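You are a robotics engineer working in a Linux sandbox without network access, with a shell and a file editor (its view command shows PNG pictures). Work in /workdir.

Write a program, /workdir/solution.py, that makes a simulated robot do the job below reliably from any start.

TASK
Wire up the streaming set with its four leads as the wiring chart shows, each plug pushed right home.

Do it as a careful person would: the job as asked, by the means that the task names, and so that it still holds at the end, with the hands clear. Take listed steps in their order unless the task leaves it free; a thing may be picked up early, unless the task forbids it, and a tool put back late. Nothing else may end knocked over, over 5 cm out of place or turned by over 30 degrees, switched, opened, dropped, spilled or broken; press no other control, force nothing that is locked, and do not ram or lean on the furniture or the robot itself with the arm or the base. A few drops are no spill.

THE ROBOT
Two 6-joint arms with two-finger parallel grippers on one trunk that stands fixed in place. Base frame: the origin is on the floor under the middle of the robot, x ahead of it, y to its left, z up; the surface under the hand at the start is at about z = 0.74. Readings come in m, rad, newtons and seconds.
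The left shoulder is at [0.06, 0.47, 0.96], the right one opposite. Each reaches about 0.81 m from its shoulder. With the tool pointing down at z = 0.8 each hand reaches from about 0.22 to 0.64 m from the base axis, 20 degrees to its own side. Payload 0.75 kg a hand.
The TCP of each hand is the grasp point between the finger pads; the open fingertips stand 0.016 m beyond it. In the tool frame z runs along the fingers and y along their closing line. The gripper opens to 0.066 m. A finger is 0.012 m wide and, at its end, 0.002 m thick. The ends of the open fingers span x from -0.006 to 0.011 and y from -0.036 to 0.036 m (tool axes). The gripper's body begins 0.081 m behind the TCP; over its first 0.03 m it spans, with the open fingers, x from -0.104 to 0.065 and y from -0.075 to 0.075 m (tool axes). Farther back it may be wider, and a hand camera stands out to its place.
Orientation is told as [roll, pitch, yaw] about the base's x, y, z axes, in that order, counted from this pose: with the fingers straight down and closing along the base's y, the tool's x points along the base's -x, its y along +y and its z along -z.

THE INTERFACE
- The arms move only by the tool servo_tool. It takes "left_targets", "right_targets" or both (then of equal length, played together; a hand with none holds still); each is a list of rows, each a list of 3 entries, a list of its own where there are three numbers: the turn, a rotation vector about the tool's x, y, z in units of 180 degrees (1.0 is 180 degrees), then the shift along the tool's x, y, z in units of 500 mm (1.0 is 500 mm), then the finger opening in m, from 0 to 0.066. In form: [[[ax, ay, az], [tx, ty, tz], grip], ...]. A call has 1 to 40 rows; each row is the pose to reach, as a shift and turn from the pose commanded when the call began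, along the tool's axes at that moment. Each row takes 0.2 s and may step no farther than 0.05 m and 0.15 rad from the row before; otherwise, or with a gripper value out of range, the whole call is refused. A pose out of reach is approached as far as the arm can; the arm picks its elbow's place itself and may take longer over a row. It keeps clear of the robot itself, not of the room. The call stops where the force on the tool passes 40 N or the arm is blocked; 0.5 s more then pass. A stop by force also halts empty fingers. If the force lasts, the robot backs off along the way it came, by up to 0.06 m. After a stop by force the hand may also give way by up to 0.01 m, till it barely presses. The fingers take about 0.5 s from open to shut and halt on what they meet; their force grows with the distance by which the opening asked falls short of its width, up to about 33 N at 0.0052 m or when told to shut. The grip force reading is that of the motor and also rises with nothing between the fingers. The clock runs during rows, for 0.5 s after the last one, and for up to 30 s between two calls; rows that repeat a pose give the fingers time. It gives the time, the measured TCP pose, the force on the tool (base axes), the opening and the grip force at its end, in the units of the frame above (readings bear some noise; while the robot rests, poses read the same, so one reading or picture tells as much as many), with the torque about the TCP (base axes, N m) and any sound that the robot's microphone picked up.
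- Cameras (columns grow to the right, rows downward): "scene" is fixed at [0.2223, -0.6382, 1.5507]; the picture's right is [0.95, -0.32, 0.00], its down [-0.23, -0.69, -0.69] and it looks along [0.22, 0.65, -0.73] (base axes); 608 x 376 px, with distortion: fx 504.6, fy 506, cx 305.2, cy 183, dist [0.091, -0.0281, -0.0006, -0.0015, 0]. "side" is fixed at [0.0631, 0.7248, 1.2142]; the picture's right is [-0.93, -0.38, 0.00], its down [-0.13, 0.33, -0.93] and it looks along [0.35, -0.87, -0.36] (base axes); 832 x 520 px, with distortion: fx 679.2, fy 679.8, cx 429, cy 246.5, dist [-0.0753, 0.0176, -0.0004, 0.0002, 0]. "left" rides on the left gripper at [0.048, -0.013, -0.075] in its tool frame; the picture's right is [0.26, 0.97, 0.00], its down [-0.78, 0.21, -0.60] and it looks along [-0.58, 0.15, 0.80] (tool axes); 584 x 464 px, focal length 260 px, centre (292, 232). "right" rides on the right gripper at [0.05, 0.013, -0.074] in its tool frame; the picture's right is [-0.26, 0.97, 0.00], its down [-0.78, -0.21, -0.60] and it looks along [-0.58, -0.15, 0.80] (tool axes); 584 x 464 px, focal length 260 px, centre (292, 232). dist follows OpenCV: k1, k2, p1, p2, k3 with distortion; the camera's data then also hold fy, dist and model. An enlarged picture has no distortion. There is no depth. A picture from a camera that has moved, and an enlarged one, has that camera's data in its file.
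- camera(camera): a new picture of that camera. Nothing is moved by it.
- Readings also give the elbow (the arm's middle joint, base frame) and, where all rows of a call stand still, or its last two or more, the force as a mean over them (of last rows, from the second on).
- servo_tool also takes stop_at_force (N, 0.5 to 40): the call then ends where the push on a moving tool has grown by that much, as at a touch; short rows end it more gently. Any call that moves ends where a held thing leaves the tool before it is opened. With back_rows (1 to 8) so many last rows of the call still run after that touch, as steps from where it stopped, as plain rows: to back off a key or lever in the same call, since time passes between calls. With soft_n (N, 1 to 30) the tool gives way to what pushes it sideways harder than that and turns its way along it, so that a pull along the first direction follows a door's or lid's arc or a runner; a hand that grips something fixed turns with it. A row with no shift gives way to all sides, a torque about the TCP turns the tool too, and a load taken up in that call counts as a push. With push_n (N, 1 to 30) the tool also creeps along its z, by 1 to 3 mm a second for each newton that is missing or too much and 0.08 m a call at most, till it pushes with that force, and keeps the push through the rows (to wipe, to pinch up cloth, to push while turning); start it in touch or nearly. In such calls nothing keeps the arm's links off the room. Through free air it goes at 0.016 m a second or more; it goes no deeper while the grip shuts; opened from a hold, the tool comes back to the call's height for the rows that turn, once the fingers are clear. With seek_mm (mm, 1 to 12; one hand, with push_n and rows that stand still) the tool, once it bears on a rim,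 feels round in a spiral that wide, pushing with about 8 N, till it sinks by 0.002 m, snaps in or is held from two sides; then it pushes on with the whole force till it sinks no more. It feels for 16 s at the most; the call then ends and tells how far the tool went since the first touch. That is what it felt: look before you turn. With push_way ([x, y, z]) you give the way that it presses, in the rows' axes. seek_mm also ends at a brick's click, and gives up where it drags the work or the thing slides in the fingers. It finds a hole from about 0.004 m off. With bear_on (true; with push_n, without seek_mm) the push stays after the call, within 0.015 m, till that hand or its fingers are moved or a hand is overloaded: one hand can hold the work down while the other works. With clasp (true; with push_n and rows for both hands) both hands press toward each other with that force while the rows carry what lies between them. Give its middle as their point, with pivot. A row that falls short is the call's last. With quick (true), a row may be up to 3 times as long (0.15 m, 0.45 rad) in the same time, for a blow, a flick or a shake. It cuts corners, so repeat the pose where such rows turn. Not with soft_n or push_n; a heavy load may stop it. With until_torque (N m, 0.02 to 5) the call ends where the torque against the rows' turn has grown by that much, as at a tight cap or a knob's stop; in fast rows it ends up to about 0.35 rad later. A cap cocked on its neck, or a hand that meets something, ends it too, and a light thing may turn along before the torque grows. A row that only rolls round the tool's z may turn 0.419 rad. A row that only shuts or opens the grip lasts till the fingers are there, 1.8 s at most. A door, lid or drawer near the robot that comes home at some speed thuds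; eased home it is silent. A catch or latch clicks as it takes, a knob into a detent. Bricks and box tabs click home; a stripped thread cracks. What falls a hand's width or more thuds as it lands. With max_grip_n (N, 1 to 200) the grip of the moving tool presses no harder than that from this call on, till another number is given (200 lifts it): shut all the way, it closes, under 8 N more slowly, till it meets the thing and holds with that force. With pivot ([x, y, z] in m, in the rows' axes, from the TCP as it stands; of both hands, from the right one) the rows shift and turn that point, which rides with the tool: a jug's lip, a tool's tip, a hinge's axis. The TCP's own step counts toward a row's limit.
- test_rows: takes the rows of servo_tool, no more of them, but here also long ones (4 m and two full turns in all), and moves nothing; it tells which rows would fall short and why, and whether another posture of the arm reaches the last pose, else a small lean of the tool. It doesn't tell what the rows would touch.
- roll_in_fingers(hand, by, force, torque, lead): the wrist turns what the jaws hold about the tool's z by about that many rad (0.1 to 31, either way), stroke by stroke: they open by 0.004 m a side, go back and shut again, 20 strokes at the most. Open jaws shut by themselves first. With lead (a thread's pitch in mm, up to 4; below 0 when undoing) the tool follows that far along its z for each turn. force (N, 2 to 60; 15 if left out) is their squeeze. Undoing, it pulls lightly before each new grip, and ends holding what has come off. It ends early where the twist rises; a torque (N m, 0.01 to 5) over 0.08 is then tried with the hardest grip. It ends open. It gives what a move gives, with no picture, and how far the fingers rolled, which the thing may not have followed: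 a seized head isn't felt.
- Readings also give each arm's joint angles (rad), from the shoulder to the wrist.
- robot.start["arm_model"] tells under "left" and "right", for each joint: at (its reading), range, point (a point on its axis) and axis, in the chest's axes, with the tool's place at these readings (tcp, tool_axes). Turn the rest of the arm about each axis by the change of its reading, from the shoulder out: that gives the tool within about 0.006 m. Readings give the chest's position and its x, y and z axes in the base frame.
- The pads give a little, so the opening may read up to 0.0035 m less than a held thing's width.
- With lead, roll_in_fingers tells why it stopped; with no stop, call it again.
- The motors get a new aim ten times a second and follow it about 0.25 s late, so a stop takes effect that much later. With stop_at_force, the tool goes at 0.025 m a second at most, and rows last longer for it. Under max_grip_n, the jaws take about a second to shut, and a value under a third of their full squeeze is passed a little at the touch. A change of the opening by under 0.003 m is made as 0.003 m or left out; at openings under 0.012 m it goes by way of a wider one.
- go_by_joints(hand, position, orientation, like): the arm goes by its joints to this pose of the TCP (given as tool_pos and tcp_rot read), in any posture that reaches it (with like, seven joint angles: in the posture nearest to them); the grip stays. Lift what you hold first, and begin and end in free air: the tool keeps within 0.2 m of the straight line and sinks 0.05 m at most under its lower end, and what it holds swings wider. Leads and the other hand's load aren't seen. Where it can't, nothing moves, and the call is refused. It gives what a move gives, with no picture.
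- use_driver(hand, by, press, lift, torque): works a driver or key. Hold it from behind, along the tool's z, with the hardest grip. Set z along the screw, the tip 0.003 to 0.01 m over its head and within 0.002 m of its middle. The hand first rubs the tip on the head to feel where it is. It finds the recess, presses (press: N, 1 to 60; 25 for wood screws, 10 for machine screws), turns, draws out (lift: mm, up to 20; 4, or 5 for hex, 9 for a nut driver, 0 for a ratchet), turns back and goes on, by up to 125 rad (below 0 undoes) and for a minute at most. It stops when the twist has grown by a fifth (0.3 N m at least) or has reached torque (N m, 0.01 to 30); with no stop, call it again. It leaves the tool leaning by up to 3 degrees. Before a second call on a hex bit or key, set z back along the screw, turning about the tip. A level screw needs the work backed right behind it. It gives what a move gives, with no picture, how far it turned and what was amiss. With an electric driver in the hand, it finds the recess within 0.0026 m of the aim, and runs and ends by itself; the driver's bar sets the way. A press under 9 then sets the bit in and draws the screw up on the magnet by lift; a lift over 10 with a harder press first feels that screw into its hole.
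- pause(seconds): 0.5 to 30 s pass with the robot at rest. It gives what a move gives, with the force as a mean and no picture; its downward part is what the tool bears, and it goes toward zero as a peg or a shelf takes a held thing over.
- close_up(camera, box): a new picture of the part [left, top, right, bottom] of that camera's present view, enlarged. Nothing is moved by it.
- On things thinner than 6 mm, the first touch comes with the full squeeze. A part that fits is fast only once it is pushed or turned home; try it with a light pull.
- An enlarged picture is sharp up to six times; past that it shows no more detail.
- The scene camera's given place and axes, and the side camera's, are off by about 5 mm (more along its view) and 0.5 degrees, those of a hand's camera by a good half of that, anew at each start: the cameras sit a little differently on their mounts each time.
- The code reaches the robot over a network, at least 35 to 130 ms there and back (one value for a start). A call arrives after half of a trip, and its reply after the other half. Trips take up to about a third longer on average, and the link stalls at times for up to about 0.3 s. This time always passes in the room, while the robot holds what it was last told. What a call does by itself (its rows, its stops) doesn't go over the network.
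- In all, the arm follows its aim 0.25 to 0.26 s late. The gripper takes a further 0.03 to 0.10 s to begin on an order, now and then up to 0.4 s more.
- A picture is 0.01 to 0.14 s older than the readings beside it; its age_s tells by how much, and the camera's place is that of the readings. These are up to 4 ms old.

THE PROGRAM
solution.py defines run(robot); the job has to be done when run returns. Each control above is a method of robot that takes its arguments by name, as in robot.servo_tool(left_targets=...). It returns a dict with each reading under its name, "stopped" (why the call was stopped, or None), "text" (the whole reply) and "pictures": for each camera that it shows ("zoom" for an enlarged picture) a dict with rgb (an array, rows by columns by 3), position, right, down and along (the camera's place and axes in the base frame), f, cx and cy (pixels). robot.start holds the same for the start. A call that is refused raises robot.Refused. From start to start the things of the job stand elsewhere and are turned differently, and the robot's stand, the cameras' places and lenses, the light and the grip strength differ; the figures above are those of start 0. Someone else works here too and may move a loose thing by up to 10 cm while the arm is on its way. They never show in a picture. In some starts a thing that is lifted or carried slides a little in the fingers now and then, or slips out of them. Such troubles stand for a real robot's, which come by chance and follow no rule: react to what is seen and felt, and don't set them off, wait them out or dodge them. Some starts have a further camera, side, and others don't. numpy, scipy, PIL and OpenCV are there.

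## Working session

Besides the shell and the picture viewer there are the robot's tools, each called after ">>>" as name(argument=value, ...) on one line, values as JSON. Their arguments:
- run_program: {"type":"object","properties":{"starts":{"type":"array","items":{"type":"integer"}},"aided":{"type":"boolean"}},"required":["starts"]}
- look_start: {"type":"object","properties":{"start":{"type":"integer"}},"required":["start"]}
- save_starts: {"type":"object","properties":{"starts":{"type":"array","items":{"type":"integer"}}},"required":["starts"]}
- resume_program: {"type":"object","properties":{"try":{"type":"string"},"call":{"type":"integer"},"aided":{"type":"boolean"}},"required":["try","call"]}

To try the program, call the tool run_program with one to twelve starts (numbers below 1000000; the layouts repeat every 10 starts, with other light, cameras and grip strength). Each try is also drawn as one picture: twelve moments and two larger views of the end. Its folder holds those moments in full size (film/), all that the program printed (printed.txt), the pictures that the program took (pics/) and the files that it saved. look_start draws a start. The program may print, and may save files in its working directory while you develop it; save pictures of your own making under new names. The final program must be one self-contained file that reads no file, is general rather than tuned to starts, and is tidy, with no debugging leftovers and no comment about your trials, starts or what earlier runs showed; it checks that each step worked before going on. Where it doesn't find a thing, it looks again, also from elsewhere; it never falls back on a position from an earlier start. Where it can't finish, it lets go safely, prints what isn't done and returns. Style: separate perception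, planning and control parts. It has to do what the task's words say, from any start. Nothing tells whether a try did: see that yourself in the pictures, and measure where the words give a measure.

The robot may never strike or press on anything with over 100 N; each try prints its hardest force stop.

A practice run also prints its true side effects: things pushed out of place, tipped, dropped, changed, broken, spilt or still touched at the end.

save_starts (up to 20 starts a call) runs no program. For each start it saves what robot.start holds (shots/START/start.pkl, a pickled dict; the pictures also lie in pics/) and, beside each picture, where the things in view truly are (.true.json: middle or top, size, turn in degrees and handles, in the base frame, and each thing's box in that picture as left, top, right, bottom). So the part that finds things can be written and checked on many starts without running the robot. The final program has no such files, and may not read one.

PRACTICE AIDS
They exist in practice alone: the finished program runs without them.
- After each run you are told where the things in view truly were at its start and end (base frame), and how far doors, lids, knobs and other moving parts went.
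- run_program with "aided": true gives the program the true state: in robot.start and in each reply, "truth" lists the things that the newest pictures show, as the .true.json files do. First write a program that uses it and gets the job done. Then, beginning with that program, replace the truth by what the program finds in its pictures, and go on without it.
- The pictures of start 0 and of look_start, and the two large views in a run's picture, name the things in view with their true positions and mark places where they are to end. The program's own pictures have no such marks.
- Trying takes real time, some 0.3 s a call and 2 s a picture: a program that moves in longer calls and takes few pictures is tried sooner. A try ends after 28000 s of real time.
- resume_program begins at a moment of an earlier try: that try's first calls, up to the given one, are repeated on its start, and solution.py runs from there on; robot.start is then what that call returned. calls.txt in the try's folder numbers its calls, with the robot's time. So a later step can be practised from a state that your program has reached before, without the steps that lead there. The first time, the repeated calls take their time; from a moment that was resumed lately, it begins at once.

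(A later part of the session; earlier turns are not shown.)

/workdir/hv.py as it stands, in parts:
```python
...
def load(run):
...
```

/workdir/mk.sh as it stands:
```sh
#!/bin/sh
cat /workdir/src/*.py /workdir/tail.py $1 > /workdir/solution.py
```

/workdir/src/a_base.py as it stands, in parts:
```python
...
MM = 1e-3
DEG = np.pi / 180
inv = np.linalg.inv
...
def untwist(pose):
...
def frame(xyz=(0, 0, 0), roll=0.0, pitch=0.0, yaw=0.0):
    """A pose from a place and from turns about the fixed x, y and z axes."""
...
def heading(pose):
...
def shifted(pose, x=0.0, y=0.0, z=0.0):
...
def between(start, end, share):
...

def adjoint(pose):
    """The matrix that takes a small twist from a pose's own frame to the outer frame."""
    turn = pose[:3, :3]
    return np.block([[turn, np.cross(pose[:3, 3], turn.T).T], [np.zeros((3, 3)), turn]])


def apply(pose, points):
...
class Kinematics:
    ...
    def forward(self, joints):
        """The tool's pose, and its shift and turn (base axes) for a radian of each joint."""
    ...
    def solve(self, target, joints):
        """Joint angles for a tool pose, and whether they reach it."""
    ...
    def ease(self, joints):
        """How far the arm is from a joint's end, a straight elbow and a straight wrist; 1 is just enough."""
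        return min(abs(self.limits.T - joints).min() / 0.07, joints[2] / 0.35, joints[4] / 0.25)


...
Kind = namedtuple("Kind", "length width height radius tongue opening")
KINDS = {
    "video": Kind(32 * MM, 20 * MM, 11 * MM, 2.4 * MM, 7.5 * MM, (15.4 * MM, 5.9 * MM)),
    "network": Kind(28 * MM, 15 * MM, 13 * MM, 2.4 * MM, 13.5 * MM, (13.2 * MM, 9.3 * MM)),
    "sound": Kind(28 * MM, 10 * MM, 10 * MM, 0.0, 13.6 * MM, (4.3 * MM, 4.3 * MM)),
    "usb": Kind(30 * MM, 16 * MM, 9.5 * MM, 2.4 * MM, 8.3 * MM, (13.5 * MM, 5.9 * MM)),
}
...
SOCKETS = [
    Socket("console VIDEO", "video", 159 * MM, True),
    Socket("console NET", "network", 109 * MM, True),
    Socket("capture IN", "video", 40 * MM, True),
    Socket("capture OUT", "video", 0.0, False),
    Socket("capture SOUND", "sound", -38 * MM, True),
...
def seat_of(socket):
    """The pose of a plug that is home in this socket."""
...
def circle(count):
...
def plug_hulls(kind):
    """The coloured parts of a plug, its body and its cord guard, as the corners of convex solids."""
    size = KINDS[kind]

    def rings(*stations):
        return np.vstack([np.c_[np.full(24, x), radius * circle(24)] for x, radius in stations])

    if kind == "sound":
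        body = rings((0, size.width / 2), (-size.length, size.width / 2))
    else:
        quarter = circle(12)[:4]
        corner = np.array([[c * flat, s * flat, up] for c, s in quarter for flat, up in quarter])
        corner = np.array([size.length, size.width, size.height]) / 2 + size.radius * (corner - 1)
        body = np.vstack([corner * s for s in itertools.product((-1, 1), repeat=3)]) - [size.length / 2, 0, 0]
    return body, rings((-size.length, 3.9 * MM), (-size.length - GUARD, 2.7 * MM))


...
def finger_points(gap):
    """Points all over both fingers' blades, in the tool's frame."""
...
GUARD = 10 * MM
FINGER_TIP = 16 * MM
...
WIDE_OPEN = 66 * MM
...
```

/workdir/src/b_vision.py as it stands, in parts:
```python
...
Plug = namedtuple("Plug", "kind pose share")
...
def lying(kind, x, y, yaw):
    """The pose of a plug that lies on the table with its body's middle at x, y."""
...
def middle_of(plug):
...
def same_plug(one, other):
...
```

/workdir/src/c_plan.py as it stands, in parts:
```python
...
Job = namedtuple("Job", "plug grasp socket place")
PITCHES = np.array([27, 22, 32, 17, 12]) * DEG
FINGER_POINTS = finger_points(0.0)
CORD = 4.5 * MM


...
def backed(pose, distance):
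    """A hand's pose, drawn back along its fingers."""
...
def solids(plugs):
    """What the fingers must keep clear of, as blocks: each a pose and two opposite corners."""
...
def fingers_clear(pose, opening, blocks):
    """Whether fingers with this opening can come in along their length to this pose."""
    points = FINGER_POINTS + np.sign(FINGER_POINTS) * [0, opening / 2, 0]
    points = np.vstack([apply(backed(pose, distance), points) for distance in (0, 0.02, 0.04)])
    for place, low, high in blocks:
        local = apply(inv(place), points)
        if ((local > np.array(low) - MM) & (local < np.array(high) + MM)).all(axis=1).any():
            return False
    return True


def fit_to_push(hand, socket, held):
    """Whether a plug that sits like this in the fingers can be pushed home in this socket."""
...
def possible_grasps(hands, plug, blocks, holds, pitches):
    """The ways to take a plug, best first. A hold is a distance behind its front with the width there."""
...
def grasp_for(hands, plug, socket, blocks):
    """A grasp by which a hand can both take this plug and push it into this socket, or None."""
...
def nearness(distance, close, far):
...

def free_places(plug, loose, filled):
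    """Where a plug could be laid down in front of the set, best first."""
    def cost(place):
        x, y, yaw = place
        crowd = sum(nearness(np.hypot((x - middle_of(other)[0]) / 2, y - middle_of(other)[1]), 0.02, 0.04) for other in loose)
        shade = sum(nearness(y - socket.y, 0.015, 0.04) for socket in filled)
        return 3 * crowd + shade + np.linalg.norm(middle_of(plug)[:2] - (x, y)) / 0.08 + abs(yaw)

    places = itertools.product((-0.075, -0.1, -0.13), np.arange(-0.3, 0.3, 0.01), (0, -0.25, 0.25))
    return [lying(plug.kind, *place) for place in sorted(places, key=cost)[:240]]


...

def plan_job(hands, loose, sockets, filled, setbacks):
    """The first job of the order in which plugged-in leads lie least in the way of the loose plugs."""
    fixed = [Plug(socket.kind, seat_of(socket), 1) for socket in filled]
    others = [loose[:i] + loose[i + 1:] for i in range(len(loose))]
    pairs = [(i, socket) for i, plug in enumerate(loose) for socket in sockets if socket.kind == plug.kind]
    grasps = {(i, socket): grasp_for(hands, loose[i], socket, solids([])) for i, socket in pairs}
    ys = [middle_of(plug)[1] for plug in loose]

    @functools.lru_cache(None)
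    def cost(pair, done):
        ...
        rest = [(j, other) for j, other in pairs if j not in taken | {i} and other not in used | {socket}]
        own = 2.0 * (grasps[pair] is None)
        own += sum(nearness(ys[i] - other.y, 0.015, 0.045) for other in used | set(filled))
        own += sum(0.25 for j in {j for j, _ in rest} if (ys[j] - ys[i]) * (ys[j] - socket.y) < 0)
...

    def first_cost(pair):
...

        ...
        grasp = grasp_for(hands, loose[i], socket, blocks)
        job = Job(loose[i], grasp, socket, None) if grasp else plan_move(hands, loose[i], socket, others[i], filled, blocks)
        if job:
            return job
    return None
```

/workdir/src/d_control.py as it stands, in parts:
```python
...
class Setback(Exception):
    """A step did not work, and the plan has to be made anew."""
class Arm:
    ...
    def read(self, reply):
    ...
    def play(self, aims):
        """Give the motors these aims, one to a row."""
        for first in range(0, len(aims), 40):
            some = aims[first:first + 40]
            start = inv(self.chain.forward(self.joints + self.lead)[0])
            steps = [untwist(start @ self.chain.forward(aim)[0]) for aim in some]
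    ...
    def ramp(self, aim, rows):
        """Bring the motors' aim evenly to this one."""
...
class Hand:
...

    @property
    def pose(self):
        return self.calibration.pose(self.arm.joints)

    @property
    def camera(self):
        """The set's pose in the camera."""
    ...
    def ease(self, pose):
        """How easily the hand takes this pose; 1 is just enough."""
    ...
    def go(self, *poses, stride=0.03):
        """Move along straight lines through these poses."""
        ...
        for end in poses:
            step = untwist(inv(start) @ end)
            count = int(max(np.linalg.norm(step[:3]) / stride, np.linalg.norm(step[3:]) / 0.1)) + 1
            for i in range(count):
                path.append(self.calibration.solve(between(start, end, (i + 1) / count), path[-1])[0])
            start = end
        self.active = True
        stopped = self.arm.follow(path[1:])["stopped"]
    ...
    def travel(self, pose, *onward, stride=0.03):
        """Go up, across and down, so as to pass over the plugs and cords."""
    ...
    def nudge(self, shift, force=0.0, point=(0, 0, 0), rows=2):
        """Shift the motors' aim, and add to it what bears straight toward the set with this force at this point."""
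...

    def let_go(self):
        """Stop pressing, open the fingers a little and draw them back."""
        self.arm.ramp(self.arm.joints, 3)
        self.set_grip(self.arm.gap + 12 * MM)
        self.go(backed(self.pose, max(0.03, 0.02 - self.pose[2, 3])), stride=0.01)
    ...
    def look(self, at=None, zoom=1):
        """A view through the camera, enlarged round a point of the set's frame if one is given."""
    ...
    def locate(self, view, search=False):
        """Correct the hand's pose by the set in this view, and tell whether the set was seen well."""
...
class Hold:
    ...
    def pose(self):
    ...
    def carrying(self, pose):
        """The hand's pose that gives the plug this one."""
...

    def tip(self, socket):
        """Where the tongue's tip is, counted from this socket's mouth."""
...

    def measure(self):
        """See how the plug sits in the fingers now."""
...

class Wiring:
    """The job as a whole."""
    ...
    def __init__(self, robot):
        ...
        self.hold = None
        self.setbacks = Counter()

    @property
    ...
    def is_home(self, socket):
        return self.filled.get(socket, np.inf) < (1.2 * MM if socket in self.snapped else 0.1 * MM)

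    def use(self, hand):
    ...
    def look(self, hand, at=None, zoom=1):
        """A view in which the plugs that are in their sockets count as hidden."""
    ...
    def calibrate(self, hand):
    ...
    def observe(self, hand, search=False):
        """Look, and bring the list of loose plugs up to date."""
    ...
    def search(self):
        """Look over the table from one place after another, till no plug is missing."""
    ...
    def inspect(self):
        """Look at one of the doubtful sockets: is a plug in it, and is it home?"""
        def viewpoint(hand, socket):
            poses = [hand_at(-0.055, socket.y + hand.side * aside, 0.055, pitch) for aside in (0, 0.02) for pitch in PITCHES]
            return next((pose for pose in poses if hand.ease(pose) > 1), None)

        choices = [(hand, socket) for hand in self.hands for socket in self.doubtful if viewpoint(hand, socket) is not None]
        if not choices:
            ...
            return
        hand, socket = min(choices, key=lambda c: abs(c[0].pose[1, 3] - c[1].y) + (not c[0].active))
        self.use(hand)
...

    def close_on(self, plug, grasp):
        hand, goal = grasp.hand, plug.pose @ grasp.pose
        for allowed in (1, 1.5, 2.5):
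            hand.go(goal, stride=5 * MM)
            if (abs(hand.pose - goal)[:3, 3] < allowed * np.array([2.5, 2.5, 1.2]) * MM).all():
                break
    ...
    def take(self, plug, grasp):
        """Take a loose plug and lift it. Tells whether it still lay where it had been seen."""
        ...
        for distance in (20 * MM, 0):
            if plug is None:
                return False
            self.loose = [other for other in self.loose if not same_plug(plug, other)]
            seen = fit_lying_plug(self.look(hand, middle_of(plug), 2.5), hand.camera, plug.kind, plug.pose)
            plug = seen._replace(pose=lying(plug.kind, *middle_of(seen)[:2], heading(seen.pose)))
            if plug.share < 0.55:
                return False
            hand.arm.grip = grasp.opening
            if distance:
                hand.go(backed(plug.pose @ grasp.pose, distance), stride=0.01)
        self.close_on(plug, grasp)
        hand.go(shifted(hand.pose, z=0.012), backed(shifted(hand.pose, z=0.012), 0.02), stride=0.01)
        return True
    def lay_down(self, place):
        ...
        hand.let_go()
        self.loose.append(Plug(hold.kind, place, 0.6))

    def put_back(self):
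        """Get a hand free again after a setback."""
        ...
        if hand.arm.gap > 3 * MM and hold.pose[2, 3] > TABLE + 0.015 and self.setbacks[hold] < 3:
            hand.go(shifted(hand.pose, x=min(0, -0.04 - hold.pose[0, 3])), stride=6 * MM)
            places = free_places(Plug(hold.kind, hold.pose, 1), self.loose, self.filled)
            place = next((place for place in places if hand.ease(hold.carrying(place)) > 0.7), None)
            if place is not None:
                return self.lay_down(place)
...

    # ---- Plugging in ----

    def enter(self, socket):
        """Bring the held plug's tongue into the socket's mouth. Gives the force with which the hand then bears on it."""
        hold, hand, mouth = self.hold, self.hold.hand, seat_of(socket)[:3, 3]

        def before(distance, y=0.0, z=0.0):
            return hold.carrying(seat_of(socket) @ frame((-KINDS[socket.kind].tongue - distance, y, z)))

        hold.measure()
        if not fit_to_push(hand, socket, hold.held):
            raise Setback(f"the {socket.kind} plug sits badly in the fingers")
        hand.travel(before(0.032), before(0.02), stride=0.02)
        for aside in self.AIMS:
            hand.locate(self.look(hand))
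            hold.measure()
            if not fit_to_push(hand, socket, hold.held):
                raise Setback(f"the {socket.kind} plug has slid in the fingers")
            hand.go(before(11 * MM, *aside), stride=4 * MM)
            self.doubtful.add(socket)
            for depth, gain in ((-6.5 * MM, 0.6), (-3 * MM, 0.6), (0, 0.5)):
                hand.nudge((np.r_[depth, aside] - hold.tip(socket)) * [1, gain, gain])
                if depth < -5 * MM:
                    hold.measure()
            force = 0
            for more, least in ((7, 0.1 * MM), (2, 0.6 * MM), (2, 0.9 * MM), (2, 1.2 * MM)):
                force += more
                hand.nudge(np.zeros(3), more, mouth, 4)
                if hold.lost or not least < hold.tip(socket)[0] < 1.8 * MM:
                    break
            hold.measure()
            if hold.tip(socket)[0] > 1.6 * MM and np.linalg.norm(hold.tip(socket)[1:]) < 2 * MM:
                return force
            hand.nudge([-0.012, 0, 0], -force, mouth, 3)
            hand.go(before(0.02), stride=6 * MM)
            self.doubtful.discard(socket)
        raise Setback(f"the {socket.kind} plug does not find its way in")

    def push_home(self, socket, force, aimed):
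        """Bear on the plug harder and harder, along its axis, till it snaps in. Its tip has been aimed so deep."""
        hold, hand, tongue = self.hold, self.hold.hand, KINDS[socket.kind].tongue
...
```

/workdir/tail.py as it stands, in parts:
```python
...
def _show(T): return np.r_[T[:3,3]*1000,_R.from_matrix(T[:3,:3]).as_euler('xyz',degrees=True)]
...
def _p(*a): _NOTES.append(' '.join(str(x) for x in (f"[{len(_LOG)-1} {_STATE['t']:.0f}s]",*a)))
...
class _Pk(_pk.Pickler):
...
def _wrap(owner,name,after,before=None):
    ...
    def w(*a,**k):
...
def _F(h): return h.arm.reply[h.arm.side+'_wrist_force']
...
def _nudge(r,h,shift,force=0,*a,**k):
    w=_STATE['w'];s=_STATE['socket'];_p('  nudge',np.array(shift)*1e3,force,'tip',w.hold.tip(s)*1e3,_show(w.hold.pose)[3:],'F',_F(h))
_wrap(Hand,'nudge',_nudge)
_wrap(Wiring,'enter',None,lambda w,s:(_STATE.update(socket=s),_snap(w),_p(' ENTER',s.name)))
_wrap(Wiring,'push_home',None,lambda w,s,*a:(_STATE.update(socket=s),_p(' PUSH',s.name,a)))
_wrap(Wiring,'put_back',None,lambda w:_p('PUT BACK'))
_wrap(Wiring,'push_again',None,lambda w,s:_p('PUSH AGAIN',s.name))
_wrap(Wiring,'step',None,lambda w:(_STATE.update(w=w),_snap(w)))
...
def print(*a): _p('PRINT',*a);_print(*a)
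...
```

```bash
cd /workdir && sed -n '/^\[278 /,/^\[326 /p' runs/018_start4/notes.txt | grep -E 'nudge|go ' | cut -c1-150; sed -n '/^\[26 /,/^\[125 /p' runs/018_start2/notes.txt | grep -E 'ENTER|nudge.* 0 tip| 7 tip' | cut -c1-150
```

```text
[278 293s]   go left [-119.4  195.8    2.4   -0.2  -22.6  -18.5] err [-1.1  0.5  0.4  0.1 -0.1 -0.3] F [2.3, -3.3, -3.4] q [2.06, 0.34]
[280 297s]   go left [-48.2  40.2  11.7   0.1 -23.3  -0.3] err [ 1.5  2.8 -4.2  0.8  0.4  0.1] F [-4.7, 8.1, 1.4] q [1.08, 0.95]
[283 298s]   go left [-39.3  40.1  11.9   0.3 -22.8  -0.2] err [-0.3 -1.8  0.1 -0.1 -0.1  0.1] F [-6.0, 7.8, 0.9] q [1.03, 0.96]
[284 300s]   nudge [ 4.8  1.  -0.1] 0 tip [-7.1 -0.8  0.7] [-0.1 -0.1  0.1] F [-5.6, 7.9, 1.3]
[286 301s]   nudge [ 3.9  0.1 -0.2] 0 tip [-3.3 -1.   0.5] [0.1 0.1 0.2] F [-6.5, 7.6, 1.1]
[287 302s]   nudge [ 3.3  0.5 -0.2] 0 tip [-1.4 -2.  -0.4] [0.1 0.2 0.1] F [-6.4, 7.4, 1.4]
[288 304s]   nudge [0. 0. 0.] 7 tip [-1.1 -2.4 -0.5] [ 0.2  0.2 -0.3] F [-10.2, 1.6, 1.8]
[290 305s]   nudge [-12.   0.   0.] -7 tip [ -8.    4.6 -13.2] [1.1 0.7 0.2] F [6.1, -8.6, -2.2]
[291 307s]   go left [-48.3  40.2  11.9  -0.  -23.   -0.2] err [-2.3 -0.5 -2.3  0.1  0.2 -0.2] F [5.9, -8.3, -3.2] q [1.09, 0.93]
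[294 308s]   go left [-39.2  40.2  11.8   0.1 -22.9  -0.2] err [ 1.2 -0.   2.6 -0.2 -0.1  0.2] F [-6.5, 7.8, 2.1] q [1.05, 0.95]
[295 309s]   nudge [ 3.2 -0.  -1.6] 0 tip [-6.   0.2  2. ] [-0.3 -0.1  0.2] F [-4.6, 6.6, 1.4]
[297 311s]   nudge [ 2.5 -0.1 -1.1] 0 tip [-3.8 -0.8  0.6] [-0.3 -0.1  0.3] F [-5.4, 7.7, 2.0]
[298 312s]   nudge [ 3.8  0.4 -0.3] 0 tip [-1.7 -1.6 -0.1] [-0.3  0.   0.1] F [-6.5, 7.3, 0.9]
[299 313s]   nudge [0. 0. 0.] 7 tip [-0.8 -1.1  0.3] [-0.   0.  -0.1] F [-8.9, 1.3, 2.1]
[301 315s]   nudge [-12.   0.   0.] -7 tip [-8.1  5.6 -7.5] [0.6 0.2 0.5] F [-0.7, 1.3, -1.6]
[302 316s]   go left [-48.3  40.2  11.9   0.  -23.   -0.3] err [-2.  -1.2 -2.1  0.2 -0.  -0. ] F [5.3, -7.9, -2.8] q [1.09, 0.94]
[305 318s]   go left [-39.2  40.2  10.6   0.  -22.9  -0.2] err [ 0.9  1.   3.  -0.  -0.2 -0. ] F [-4.7, 7.6, 1.5] q [1.06, 0.95]
[306 319s]   nudge [ 3.5 -0.5 -1.8] 0 tip [-7.   0.1  0.6] [-0.1 -0.2 -0.1] F [-6.1, 6.7, 1.1]
[308 320s]   nudge [ 3.6 -0.2 -1. ] 0 tip [-2.6 -0.6 -1.1] [ 0.  -0.2 -0.1] F [-5.8, 7.1, 1.4]
[309 322s]   nudge [ 2.6  0.3 -0.1] 0 tip [-1.8 -2.1 -1.3] [-0.1 -0.1 -0.2] F [-7.0, 8.8, 2.1]
[310 323s]   nudge [0. 0. 0.] 7 tip [-1.5 -2.3 -1.5] [ 0.  -0.  -0.4] F [-11.8, 3.3, 0.3]
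[312 325s]   nudge [-12.   0.   0.] -7 tip [ -9.3   5.9 -14.5] [ 0.9 -0.7  0.3] F [5.4, -7.9, -3.1]
[313 326s]   go left [-48.2  40.2  12.   -0.1 -22.   -0.3] err [-1.4 -0.  -2.8  0.6  0.1 -0.1] F [5.7, -7.6, -2.6] q [1.07, 0.96]
[316 328s]   go left [-39.1  41.4  11.9  -0.  -21.9  -0.2] err [ 1.1 -1.4  2.2 -0.3 -0.   0.2] F [-5.7, 8.1, 1.1] q [1.04, 0.96]
[317 329s]   nudge [ 3.3  0.9 -1.3] 0 tip [-6.2  1.2  1.7] [-0.2 -0.   0.1] F [-5.1, 6.1, 0.8]
[319 330s]   nudge [ 2.9 -0.1 -0.9] 0 tip [-3.2  0.9  0.5] [-0.4  0.   0.1] F [-6.0, 8.2, 2.1]
[320 331s]   nudge [ 3.2  0.1 -0.3] 0 tip [-1.7 -0.3  0.1] [-0.3  0.2 -0.1] F [-6.8, 8.4, 0.5]
[321 333s]   nudge [0. 0. 0.] 7 tip [ 0.6 -0.3  0.4] [-0.5  0.  -0.1] F [-12.5, 6.8, -0.3]
[322 335s]   nudge [0. 0. 0.] 2 tip [ 1.1 -0.1  0.5] [-0.5 -0.1 -0.3] F [-9.6, 2.3, -0.4]
[323 336s]   nudge [0. 0. 0.] 2 tip [ 2.6 -0.2  0.3] [-0.6 -0.4 -0.4] F [-8.5, -3.5, 1.2]
[325 338s]   nudge [6. 0. 0.] 3 tip [7.4 0.2 0.4] [-0.1 -0.3 -0.5] F [-21.4, 11.8, -2.4]
[328 341s]   go left [-32.9  40.7  38.8  -0.2 -22.7  -0.7] err [-3.2  0.6 -2.4  0.  -0.   0.1] F [6.3, -8.7, -2.8] q [1.04, 0.99]
[329 343s]   go left [-55.  40.  55.   0. -27.   0.] err [-1.8 -2.3  1.3 -0.1 -0.3 -0.6] F [4.4, -9.2, -1.9] q [1.15, 0.96]
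[332 345s]   go left [-110.5  253.5   27.7   -0.3  -17.   -18.7] err [ 1.1  2.9  3.1 -0.4 -0.2  0.8] F [0.9, -1.2, 2.9] q [2.13, 0.42]
[335 349s]   go left [-91.8 233.4 -10.2   0.  -17.   45.5] err [ 0.  -3.7  0.1 -0.4  0.  -0.1] F [-4.0, 4.8, 1.6] q [1.78, 0.81]
[337 351s]   go left [-87.8 239.1 -29.3   0.  -17.   45.5] err [-0.1  0.7 -0.   0.1 -0.   0. ] F [0.4, -0.1, 1.5] q [1.79, 0.76]
[339 353s]   go left [-91.9 236.    1.7   0.1 -17.1  45.7] err [ 0.6 -0.6  0.8  0.2  0.2 -0.3] F [0.6, -0.2, -3.3] q [1.78, 0.84]
[341 357s]   go left [-46.2 159.2  11.4   0.2 -16.3  -1.5] err [-1.   2.4 -2.1  0.4  0.3  0. ] F [-5.2, 3.2, 0.6] q [1.57, 0.73]
[344 359s]   go left [-37.2 159.3  11.4  -0.  -16.4  -1.6] err [-1.1 -0.7 -1.  -0.1 -0.1  0.3] F [-5.1, 3.9, 1.9] q [1.54, 0.73]
[345 360s]   nudge [5.6 0.4 0.6] 0 tip [-6.2 -1.3  0.5] [-0.1 -0.   0.2] F [-4.0, 3.6, 0.8]
[347 361s]   nudge [ 2.7  0.8 -0.1] 0 tip [-3.  -0.8  0.3] [-0.2 -0.3  0.2] F [-6.0, 4.0, 1.0]
[348 362s]   nudge [ 3.   0.4 -0.2] 0 tip [-1.4 -1.  -0.1] [-0.2 -0.2  0.1] F [-5.0, 5.3, 0.9]
[349 364s]   nudge [0. 0. 0.] 7 tip [ 1.4 -0.4  0.3] [-0.2 -0.6 -0.1] F [-10.2, 3.6, -0.9]
[350 365s]   nudge [0. 0. 0.] 2 tip [ 1.7 -0.3  0.2] [-0.1 -0.5 -0.2] F [-15.0, 8.1, -0.9]
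[351 367s]   nudge [0. 0. 0.] 2 tip [ 2.6 -0.   0.1] [-0.3 -0.7 -0.1] F [-14.5, 5.3, -3.2]
[353 368s]   nudge [5.6 0.  0. ] 3 tip [8.  0.1 0.2] [ 0.1  0.2 -0.7] F [-20.3, 7.4, -3.6]
[356 372s]   go left [-27.2 160.   40.5   0.1 -16.9  -2. ] err [-1.4 -1.1  0.5  0.1 -0.1 -0.1] F [5.1, -4.0, -2.9] q [1.5, 0.8]
[357 373s]   go left [-55. 159.  55.   0. -27.   0.] err [-0.5 -0.7 -0.5  0.  -0.2 -0.3] F [3.4, -4.4, -2.3] q [1.7, 0.68]
[360 375s]   go left [-55. 109.  55.   0. -27.   0.] err [-0.5 -0.4  0.7  0.2  0.1  0.1] F [-4.6, 6.2, 1.6] q [1.49, 0.8]
[363 376s]   go left [-55.  40.  55.   0. -27.   0.] err [ 1.4  0.5  0.6 -0.1 -0.1 -0.1] F [-4.5, 7.4, 1.4] q [1.14, 0.97]
[366 378s]   go left [-55. -38.  55.   0. -32.   0.] err [-0.1 -1.7 -1.9  0.6 -0.2 -0.4] F [-4.6, 9.9, 0.8] q [0.43, 1.28]
[369 382s]   go left [-169.2  355.5  192.6   -0.2    0.3    0.2] err [-1.6  3.8  0.3 -1.6 -0.4  0.3] F [3.4, -2.1, 1.2] q [2.06, 1.23]
[370 384s]   go right [ -55. -214.   55.    0.  -27.    0.] err [-2.4 -0.4 -3.5 -0.6  0.8  0.3] F [-3.2, -3.5, 1.8] q [1.98, 0.56]
[373 386s]   go right [ -55. -176.   55.    0.  -27.    0.] err [-0.5  0.6 -1.3 -0.3  0.1  0.3] F [-4.1, -3.8, 0.3] q [1.87, 0.63]
[376 387s]   go right [ -55. -136.   55.    0.  -27.    0.] err [-0.4 -0.9  0.3  0.1  0.   0.1] F [-3.7, -4.0, 0.5] q [1.75, 0.69]
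[379 388s]   go right [-55. -76.  55.   0. -27.   0.] err [-0.2 -0.7 -1.  -0.1  0.   0.1] F [-4.5, -5.4, 1.0] q [1.53, 0.82]
[382 391s]   go right [-177.9 -307.4  194.1    0.1    0.1   -0. ] err [-1.6 -1.2  2.3  0.8 -0.5 -0.7] F [3.9, 3.3, 0.4] q [2.03, 1.3]
[26 34s]  ENTER capture SOUND
[32 40s]   nudge [ 6.1 -1.6  0.3] 0 tip [-4.7  3.3  2.3] [ 0.4 -0.1  0.4] F [-5.6, -6.9, 1.2]
[34 41s]   nudge [ 1.  -1.8 -1.4] 0 tip [-3.7  2.7  1. ] [ 0.1 -0.3  0.5] F [-4.7, -5.9, 2.0]
[35 42s]   nudge [ 3.7 -1.3 -0.5] 0 tip [-0.3  2.6  0.2] [ 0.  -0.2  0.7] F [-4.7, -7.9, 1.9]
[36 44s]   nudge [0. 0. 0.] 7 tip [4.1 0.6 0.9] [ 0.2 -0.7  0.6] F [-4.8, 0.7, 0.3]
[43 52s]   nudge [2.5 0.  0. ] 0 tip [20.9  1.   3.4] [-0.5  2.3  1.2] F [-29.9, -12.8, -1.4]
[73 82s]  ENTER capture USB
[79 88s]   nudge [ 7.4 -0.8 -0.4] 0 tip [-6.4  1.7  1.2] [ 0.2 -0.1  0. ] F [-4.7, -6.3, 1.2]
[81 90s]   nudge [ 2.7 -0.9 -0.7] 0 tip [-4.1  0.9  1. ] [ 0.3 -0.   0.1] F [-4.9, -5.4, 1.5]
[82 91s]   nudge [ 4.1 -0.5 -0.5] 0 tip [-0.4  1.9  0. ] [0.4 0.3 0.2] F [-6.2, -8.2, 1.1]
[83 93s]   nudge [0. 0. 0.] 7 tip [-0.   1.9 -0.1] [0.1 0.3 0.6] F [-11.2, -5.1, 2.7]
[90 99s]   nudge [ 4.4 -0.1 -2. ] 0 tip [-5.7  1.8  1.1] [ 0.4 -0.2  0.2] F [-5.0, -6.9, 1.5]
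[92 100s]   nudge [ 2.  -0.8 -0.7] 0 tip [-3.8  0.3  0.9] [ 0.5 -0.   0.2] F [-3.7, -4.3, 1.5]
[93 101s]   nudge [ 3.8 -0.1 -0.5] 0 tip [-0.3  1.3  1.1] [ 0.7 -0.   0.3] F [-5.9, -7.6, 1.6]
[94 103s]   nudge [0. 0. 0.] 7 tip [0.2 0.9 0.2] [0.6 0.1 0.5] F [-11.0, -5.4, -0.8]
[113 124s]  ENTER computer USB
[119 130s]   nudge [ 5.4 -0.6  0.8] 0 tip [-6.7  0.7  0.1] [0.2 0.2 0.3] F [-3.9, -4.6, 0.8]
[121 132s]   nudge [ 3.  -0.2 -0. ] 0 tip [-3.3  2.3  0.4] [0.2 0.2 0.3] F [-4.5, -4.2, 0.3]
[122 133s]   nudge [ 3.3 -1.2 -0.2] 0 tip [-0.4  1.6  0.6] [0.2 0.2 0.3] F [-4.7, -3.4, 2.4]
[123 134s]   nudge [0. 0. 0.] 7 tip [1.8 0.6 0.1] [0.4 0.3 0.5] F [-9.2, -2.7, -3.2]
```

```bash
cd /workdir && cp -r src old/src_018 && python - <<'EOF'
def edit(p,*pairs):
    s=open(p).read()
    for a,b in pairs:
        assert s.count(a)==1,(p,a,s.count(a))
        s=s.replace(a,b)
    open(p,'w').write(s)
edit('src/a_base.py',
("2.4 * MM, 7.5 * MM, (15.4","2.4 * MM, 8.8 * MM, (15.4"),
("2.4 * MM, 8.3 * MM, (13.5","2.4 * MM, 8.6 * MM, (13.5"),
("Kind(28 * MM, 10 * MM, 10 * MM, 0.0,","Kind(29.3 * MM, 10 * MM, 10 * MM, 2.0 * MM,"),
("""    if kind == "sound":
        body = rings((0, size.width / 2), (-size.length, size.width / 2))
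    else:
        quarter = circle(12)[:4]
""","""    quarter = circle(12)[:4]
    if kind == "sound":
        body = rings((0, size.width / 2), *[-size.length, size.width / 2] + size.radius * (quarter - 1) * [-1, 1])
    else:
"""),
(".min() / 0.07,",".min() / 0.055,"),
)
edit('src/c_plan.py',
("""FINGER_POINTS = finger_points(0.0)
""","""FINGER_POINTS = finger_points(0.0)
PALM_POINTS = np.array(list(itertools.product(np.linspace(-0.104, 0.065, 12), np.linspace(-0.075, 0.075, 11), [-0.081])))
"""),
("""    points = FINGER_POINTS + np.sign(FINGER_POINTS) * [0, opening / 2, 0]
""","""    points = np.r_[FINGER_POINTS + np.sign(FINGER_POINTS) * [0, opening / 2, 0], PALM_POINTS]
"""),
("""        own = 2.0 * (grasps[pair] is None)
""","""        own = 2.0 * (grasps[pair] is None) + abs(ys[i] - socket.y) / 0.25
"""),
)
s=open('src/c_plan.py').read()
a=s.index('def free_places');b=s.index('def plan_job')
s=s[:a]+'''def free_places(plug, loose, filled, used):
    """Spots in front of the set where a plug could be laid down, best first. Spots used before come last."""
    def cost(spot):
        others = [(middle_of(other)[:2] - spot) * (0.5, 1) for other in loose]
        crowd = sum(nearness(np.linalg.norm(other), 0.02, 0.04) for other in others)
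        shade = sum(nearness(spot[1] - socket.y, 0.015, 0.04) for socket in filled)
        stale = sum(nearness(np.linalg.norm(old - spot), 0.01, 0.04) for old in used)
        return 3 * crowd + shade + stale + np.linalg.norm(middle_of(plug)[:2] - spot) / 0.08

    return sorted(itertools.product((-0.075, -0.1, -0.125, -0.15), np.arange(-0.3, 0.3, 0.015)), key=cost)[:90]


def plan_move(hands, plug, socket, spots, blocks):
    """A job that lays an awkward plug where it can be taken for its socket, even if its cord turns it back."""
    size, yaw = KINDS[plug.kind], heading(plug.pose)
    holds = [(size.length / 2, size.width), (size.length - 5 * MM, size.width), (size.length + GUARD + 6 * MM, CORD)]
    grasps = list(itertools.islice(possible_grasps(hands, plug, blocks, holds, [*PITCHES, 40 * DEG, 0]), 12))
    natural = np.clip(yaw, -50 * DEG, 50 * DEG)
    for turns, spot in itertools.product(([0, natural - 0.3, natural + 0.3], [0, natural], [0]), spots if grasps else []):
        if all(grasp_for(hands, plug._replace(pose=lying(plug.kind, *spot, turn)), socket, blocks) for turn in turns):
            for turn, grasp in itertools.product((natural / 2, 0, natural, 0.5, -0.5), grasps):
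                place = lying(plug.kind, *spot, turn)
                if grasp.hand.ease(place @ grasp.pose) > 1 and fingers_clear(place @ grasp.pose, grasp.opening, blocks):
                    return Job(plug, grasp, None, place)
    return None


'''+s[b:]
s=s.replace("def plan_job(hands, loose, sockets, filled, setbacks):","def plan_job(hands, loose, sockets, filled, setbacks, used_spots):")
s=s.replace("""        job = Job(loose[i], grasp, socket, None) if grasp else plan_move(hands, loose[i], socket, others[i], filled, blocks)
        if job:
""","""        if grasp:
            return Job(loose[i], grasp, socket, None)
        job = plan_move(hands, loose[i], socket, free_places(loose[i], others[i], filled, used_spots), blocks)
        if job:
""")
open('src/c_plan.py','w').write(s)

edit('src/d_control.py',
('''        """Give the motors these aims, one to a row."""
        for first in range(0, len(aims), 40):
            some = aims[first:first + 40]
''','''        """Give the motors these aims, one to a row, with more rows between those that lie far apart."""
        fine = [self.joints + self.lead]
        for aim in aims:
            count = steps_between(self.chain.forward(fine[-1])[0], self.chain.forward(aim)[0], 0.042, 0.125)
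            fine.extend(np.linspace(fine[-1], aim, count + 1)[1:])
        for first in range(1, len(fine), 40):
            some = fine[first:first + 40]
'''),
('''            step = untwist(inv(start) @ end)
            count = int(max(np.linalg.norm(step[:3]) / stride, np.linalg.norm(step[3:]) / 0.1)) + 1
            for i in range(count):
                path.append(self.calibration.solve(between(start, end, (i + 1) / count), path[-1])[0])
            start = end
''','''            for share in np.linspace(0, 1, steps_between(start, end, stride, 0.1) + 1)[1:]:
                joints, reached = self.calibration.solve(between(start, end, share), path[-1])
                path += [joints] * reached
            start = end
        if not reached:
            raise Setback(f"a pose is out of the {self.arm.side} hand's reach")
'''),
)
edit('src/a_base.py',('''def adjoint(pose):''','''def steps_between(start, end, stride, turn):
    step = untwist(inv(start) @ end)
    return int(max(np.linalg.norm(step[:3]) / stride, np.linalg.norm(step[3:]) / turn)) + 1


def adjoint(pose):'''))
s=open('src/d_control.py').read()
a=s.index('    def tip(self, socket):');b=s.index('    def measure(self):')
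s=s[:a]+'''    @property
    def pinch(self):
        """The point of the plug's axis, in its own frame, that lies between the finger ends."""
        return apply(inv(self.held), [0, 0, FINGER_TIP - 4 * MM]) * [1, 0, 0]

'''+s[b:]
a=s.index('class Wiring:')
s=s[:a]+'''class Insertion:
    """A held plug on its way into a socket, aimed at a point that may lie a little aside from the mouth's middle."""

    LEAD = 1.5 * MM
    MOST_FORCE = 22.0

    def __init__(self, hold, socket, aside=(0.0, 0.0)):
        self.hold, self.hand = hold, hold.hand
        self.tongue = KINDS[hold.kind].tongue
        self.mouth = seat_of(socket)[:3, 3] + (0, *aside)
        self.snapped = False

    def offset(self, point):
        """Where a point of the plug is, counted from the mouth."""
        return apply(self.hold.pose, point) - self.mouth

    @property
    def tip(self):
        return self.offset([self.tongue, 0, 0])

    def before(self, distance):
        """The hand's pose with the tongue so far before the mouth."""
        return self.hold.carrying(frame(self.mouth - (self.tongue + distance, 0, 0)))

    def line_up(self):
        """Creep up to the mouth in ever shorter steps, so that each joint keeps sliding the same way."""
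        self.hand.go(self.before(11 * MM), stride=4 * MM)
        for step in range(7):
            if self.tip[0] > -0.9 * MM and (step > 4 or np.linalg.norm(self.tip[1:]) < 0.7 * MM):
                break
            self.hand.nudge(-self.tip * [0.5 if step == 0 else 0.6, 0.7, 0.7])
            if step == 0:
                self.hold.measure()

    def press(self, aimed=0.0):
        """Bear on the plug along its axis, harder where it sticks, till it snaps home or will go no farther.

        The motors' aim, so far at the given depth, is kept just ahead of the plug and the fingers are kept on
        its axis, as it jams under a sideways load. Tells whether the plug is in far enough to be let go.
        """
        force, gained, overshoot, pinch = 0.0, 0.0, 0.0, self.hold.pinch
        while overshoot < 6 * MM:
            depth, start = self.tip[0], self.hand.pose[0, 3]
            more = min(1.5 if gained > MM else 3.5, self.MOST_FORCE - force)
            overshoot += 2 * MM * (more == 0)
            onward = max(min(depth + self.LEAD, self.tongue + MM) + overshoot - aimed, 0)
            astray = self.tip[1:] if depth < 1.6 * MM else self.offset(self.hold.pinch)[1:]
            sideways = -0.7 * (astray - np.clip(astray, -0.3 * MM, 0.3 * MM))
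            reply = self.hand.nudge([onward, *sideways], more, self.mouth)
            force, aimed, gained = force + more, aimed + onward, self.hand.pose[0, 3] - start
            self.snapped = "snap" in reply["text"]
            if self.snapped or self.hold.lost:
                return self.snapped or depth > 3 * MM
            self.hold.measure()
            on_rim = self.tip[0] < min(0.2 * MM * (force - 6.5), 1.6 * MM)
            if reply["stopped"] or on_rim or self.hold.pinch[0] - pinch[0] > 3 * MM:
                break
        return self.tip[0] > 3 * MM and np.linalg.norm(self.tip[1:]) < 2.5 * MM

    def withdraw(self):
        self.hand.relax()
        self.hand.go(shifted(self.hand.pose, x=-6 * MM), self.before(0.02), stride=4 * MM)


'''+s[a:]
a=s.index('    # ---- Plugging in ----')
s=s[:a]+'''    # ---- Plugging in ----

    def plug_in(self, socket):
        """Put the held plug into this socket, if need be feeling for its mouth a little to each side."""
        hold, hand = self.hold, self.hold.hand

        def check_hold():
            hold.measure()
            if not fit_to_push(hand, socket, hold.held):
                raise Setback(f"the {socket.kind} plug sits badly in the fingers")

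        check_hold()
        hand.travel(*(Insertion(hold, socket).before(distance) for distance in (0.032, 0.02)), stride=0.02)
        for aside in self.AIMS:
            insertion = Insertion(hold, socket, aside)
            hand.locate(self.look(hand))
            check_hold()
            self.doubtful.add(socket)
            insertion.line_up()
            if insertion.press():
                return self.leave(socket, insertion)
            insertion.withdraw()
            self.doubtful.discard(socket)
        raise Setback(f"the {socket.kind} plug does not find its way in")

    def push_again(self, socket):
        """Take a new, deeper hold of a plug that is in its socket but not home, and push it in."""
        plug = Plug(socket.kind, seat_of(socket) @ frame((-self.filled[socket], 0, 0)), 1)
        self.setbacks[socket.name] += 1
        self.snapped.discard(socket)
        grasp = grasp_for(self.hands, plug, socket, solids([]))
        if grasp is None:
            raise Setback(f"the plug in {socket.name} is out of reach")
        hand, grasp = grasp.hand, grasp._replace(pose=shifted(grasp.pose, z=-4 * MM))
        self.use(hand)
        hand.arm.grip = grasp.opening
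        hand.travel(backed(plug.pose @ grasp.pose, 0.045))
        hand.locate(self.look(hand))
        hand.go(backed(plug.pose @ grasp.pose, 0.02), stride=0.01)
        self.doubtful.add(socket)
        self.close_on(plug, grasp, 1.0 * MM)
        self.hold.measure()
        insertion = Insertion(self.hold, socket)
        aimed = insertion.tip[0] + insertion.LEAD
        hand.go(shifted(hand.pose, x=insertion.LEAD))
        insertion.press(aimed)
        self.leave(socket, insertion)

    def leave(self, socket, insertion):
        if insertion.snapped:
            self.snapped.add(socket)
        self.hold = None
        insertion.hand.let_go()

    # ---- The job ----

    def carry_out(self, job):
        try:
            if not self.take(job.plug, job.grasp):
                self.setbacks[job.socket] += 0.1
            elif job.socket is None:
                self.lay_down(job.place)
            else:
                self.plug_in(job.socket)
        except Setback:
            self.setbacks[job.socket] += 1
            raise

    def step(self):
        """Do the next thing that needs doing, and tell whether there was any."""
        short = [socket for socket in self.filled if not self.is_home(socket) and self.setbacks[socket.name] < 4]
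        raw = [hand for hand in self.hands if len(hand.calibration.sightings) < 3]
        if self.hold:
            self.put_back()
        elif raw:
            self.calibrate(raw[0])
        elif self.doubtful:
            self.inspect()
        elif short:
            self.push_again(short[0])
        elif job := self.next_job():
            self.carry_out(job)
        elif not self.checked:
            self.checked = True
            self.doubtful.update(self.filled)
        else:
            return False
        return True

    def next_job(self):
        self.search()
        return plan_job(self.hands, self.loose, self.empty, self.filled, self.setbacks, self.used_spots)

    def attempt(self, action):
        """Run an action, and tell whether there may be more to do."""
        try:
            return action()
        except (Setback, self.robot.Refused) as setback:
            print(f"Setback: {setback}.")
            self.patience -= 4
            return True

    def work(self):
        while self.patience > 0 and self.attempt(self.step):
            self.patience -= 1
        while self.hold:
            self.attempt(self.put_back)
        for hand in self.hands:
            self.attempt(hand.park)
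        undone = [socket.name for socket in SOCKETS if socket.wired and not self.is_home(socket)]
        print("Not plugged home: " + ", ".join(undone) + "." if undone else "All eight plugs are home.")


def run(robot):
    Wiring(robot).work()
'''
open('src/d_control.py','w').write(s)
edit('src/d_control.py',
('''    def let_go(self):
        """Stop pressing, open the fingers a little and draw them back."""
        self.arm.ramp(self.arm.joints, 3)
''','''    def relax(self):
        self.arm.ramp(self.arm.joints, 3)

    def let_go(self):
        """Stop pressing, open the fingers a little and draw them back."""
        self.relax()
'''),
("""        self.setbacks = Counter()
""","""        self.checked = True
        self.used_spots = []
        self.setbacks = Counter()
        self.patience = 200
"""),
("(1.2 * MM if socket","(0.6 * MM if socket"),
("""    def close_on(self, plug, grasp):
""","""    def close_on(self, plug, grasp, leeway=2.5 * MM):
"""),
("""        for allowed in (1, 1.5, 2.5):
""","""        self.checked = False
        for allowed in (1, 1, 1.5, 2.5):
"""),
("allowed * np.array([2.5, 2.5, 1.2]) * MM)","allowed * np.array([2.5 * MM, leeway, 1.2 * MM]))"),
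("""            if plug is None:
                return False
            self.loose = [other for other in self.loose if not same_plug(plug, other)]
""","""            if plug is None or hand.ease(plug.pose @ grasp.pose) < 0.7 or not fingers_clear(
                    plug.pose @ grasp.pose, grasp.opening - 3 * MM, solids([])):
                return False
"""),
("""            if plug.share < 0.55:
                return False
            hand.arm.grip = grasp.opening
            if distance:
                hand.go(backed(plug.pose @ grasp.pose, distance), stride=0.01)
""","""            if plug.share < 0.55:
                return False
            hand.arm.grip = grasp.opening
            if distance:
                hand.go(backed(plug.pose @ grasp.pose, distance), stride=0.01)
        self.loose = [other for other in self.loose if not same_plug(plug, other)]
"""),
("""        self.loose.append(Plug(hold.kind, place, 0.6))
""","""        self.used_spots.append(middle_of(Plug(hold.kind, place, 1))[:2])
        hand.arm.grip = WIDE_OPEN
        hand.travel(backed(pose, 0.07))
        self.observe(hand)
"""),
("""            hand.go(shifted(hand.pose, x=min(0, -0.04 - hold.pose[0, 3])), stride=6 * MM)
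            places = free_places(Plug(hold.kind, hold.pose, 1), self.loose, self.filled)
            place = next((place for place in places if hand.ease(hold.carrying(place)) > 0.7), None)
""","""            hand.relax()
            hand.go(shifted(hand.pose, x=min(0, -0.04 - hold.pose[0, 3])), stride=6 * MM)
            spots = free_places(Plug(hold.kind, hold.pose, 1), self.loose, self.filled, self.used_spots)
            places = (lying(hold.kind, *spot, 0) for spot in spots)
            place = next((place for place in places if hand.ease(hold.carrying(place)) > 1), None)
"""),
("""key=lambda c: abs(c[0].pose[1, 3] - c[1].y) + (not c[0].active))""","""key=lambda c: abs(c[0].pose[1, 3] - c[1].y) + (not c[0].active))"""),
("""if hand.ease(pose) > 1), None)

        choices""","""if hand.ease(pose) > 2), None)

        choices"""),
)
edit('tail.py',
("w=_STATE['w'];s=_STATE['socket'];_p('  nudge',np.array(shift)*1e3,force,'tip',w.hold.tip(s)*1e3,_show(w.hold.pose)[3:],'F',_F(h))",
 "i=_STATE['ins'];_p('  nudge',np.array(shift)*1e3,force,'tip',i.tip*1e3,_show(i.hold.pose)[3:],'F',_F(h),'pinch',i.offset(i.hold.pinch)[1:]*1e3,round(i.hold.pinch[0]*1e3,1))"),
("_wrap(Wiring,'enter',","_wrap(Insertion,'line_up',None,lambda i:_STATE.update(ins=i))\n_wrap(Insertion,'withdraw',None,lambda i:_p(' WITHDRAW'))\n_wrap(Wiring,'plug_in',"),
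("_wrap(Wiring,'push_home',None,lambda w,s,*a:(_STATE.update(socket=s),_p(' PUSH',s.name,a)))","_wrap(Insertion,'press',lambda r,i,*a:_p(' PRESSED',r,i.snapped),lambda i,*a:(_STATE.update(ins=i),_p(' PRESS',i.tip*1e3)))"),
("lambda w,s:_p('PUSH AGAIN',s.name)","lambda w,s:(_STATE.update(socket=s),_p('PUSH AGAIN',s.name))"),
)
EOF
sed -n '/def take/,/def lay_down/p' src/d_control.py; ./mk.sh; python -c "import solution"; cat t7.py
```

```text
    def take(self, plug, grasp):
        """Take a loose plug and lift it. Tells whether it still lay where it had been seen."""
        hand = grasp.hand
        self.use(hand)
        hand.arm.grip = WIDE_OPEN
        hand.travel(backed(plug.pose @ grasp.pose, 0.06))
        self.observe(hand)
        plug = next((other for other in self.loose if same_plug(plug, other)), None)
        for distance in (20 * MM, 0):
            if plug is None or hand.ease(plug.pose @ grasp.pose) < 0.7 or not fingers_clear(
                    plug.pose @ grasp.pose, grasp.opening - 3 * MM, solids([])):
                return False
            seen = fit_lying_plug(self.look(hand, middle_of(plug), 2.5), hand.camera, plug.kind, plug.pose)
            plug = seen._replace(pose=lying(plug.kind, *middle_of(seen)[:2], heading(seen.pose)))
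            if plug.share < 0.55:
                return False
            hand.arm.grip = grasp.opening
            if distance:
                hand.go(backed(plug.pose @ grasp.pose, distance), stride=0.01)
        self.loose = [other for other in self.loose if not same_plug(plug, other)]
        self.close_on(plug, grasp)
        hand.go(shifted(hand.pose, z=0.012), backed(shifted(hand.pose, z=0.012), 0.02), stride=0.01)
        return True

    def lay_down(self, place):
from dev import *
import types
L=pickle.load(open('runs/011_start0/out.pkl','rb'));snaps=pickle.load(open('state11.pkl','rb'))[1]
first=dict(L[0][2]);first['pictures']={k:{**p,'rgb':cv2.imdecode(p['rgb'],1)} for k,p in first['pictures'].items()}
lay={0:"v(-106,187,5) v(-101,131,5) n(-43,52,-14) n(-57,-3,-14) s(-87,-49,6) s(-59,-90,11) u(-71,-156,-18) u(-99,-204,-20)",
1:"v(-116,199,15) v(-101,145,15) n(-108,95,6) n(-102,39,6) s(-87,-72,37) s(-53,-117,37) u(-68,-214,22) u(-47,-266,22)",
2:"v(-59,278,-4) v(-63,222,-4) n(-76,85,-16) n(-91,31,-16) s(-105,-52,3) s(-101,-108,3) u(-110,-167,7) u(-103,-223,7)",
3:"v(-92,163,3) v(-89,107,3) n(-87,54,3) n(-84,0,-6) s(-82,-52,-4) s(-84,-108,-8) u(-57,-224,-25) u(-80,-275,-25)",
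4:"v(-91,244,-19) v(-109,191,-19) n(-93,39,3) n(-90,-17,3) s(-52,-54,-2) s(-78,-96,8) u(-87,-147,-25) u(-88,-201,-21)",
5:"v(-61,248,15) v(-47,194,15) n(-92,100,11) n(-81,45,11) s(-95,-95,26) s(-71,-145,26) u(-88,-229,16) u(-73,-283,16)",
6:"v(-91,240,7) v(-85,185,7) n(-92,59,-4) n(-96,3,-4) s(-68,-51,7) s(-57,-107,9) u(-119,-172,-27) u(-147,-218,-31)",
7:"v(-72,227,-6) v(-78,171,-6) n(-136,70,33) n(-105,23,33) s(-73,-60,21) s(-53,-113,21) u(-83,-212,16) u(-67,-266,16)",
8:"v(-71,215,0) v(-71,159,0) n(-80,118,12) n(-68,63,11) s(-94,-43,-8) s(-131,-76,-46) u(-75,-176,-11) u(-86,-230,-11)",
9:"v(-54,181,15) v(-63,130,20) n(-75,68,-11) n(-74,25,-6) s(-78,-38,-10) s(-87,-94,-10) u(-64,-231,-27) u(-90,-281,-27)"}
K={k[0]:k for k in KINDS}
for n,t in lay.items():
    w=Wiring(types.SimpleNamespace(start=first))
    for h in w.hands: h.calibration.values[:3]=(-.005,{1:-.122,2:.028}.get(n,-.022),-.003)
    w.loose=[Plug(K[e[0]],lying(K[e[0]],*(np.array(eval(e[1:]))*[MM,MM,DEG])),1) for e in t.split()]
    out=[];t0=time.time()
    for _ in range(12):
        if not w.empty: break
        j=plan_job(w.hands,w.loose,w.empty,w.filled,w.setbacks)
        if j is None: out.append('NONE');break
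        w.loose=[p for p in w.loose if p is not j.plug]
        for h in w.hands: h.active=h is j.grasp.hand
        tag=f"{j.plug.kind[0]}{middle_of(j.plug)[1]*1e3:.0f}>{j.grasp.hand.arm.side[0].upper()}{-show(j.grasp.pose@FINGERS_DOWN)[4]:.0f}>"
        if j.socket: w.filled[j.socket]=0;out.append(tag+f"{j.socket.y*1e3:.0f}")
        else: w.loose.append(j.plug._replace(pose=j.place));out.append(tag+f"MOVE{show(j.place)[[0,1,5]].round()}")
    print(n,' '.join(out),f'{time.time()-t0:.1f}s')
```

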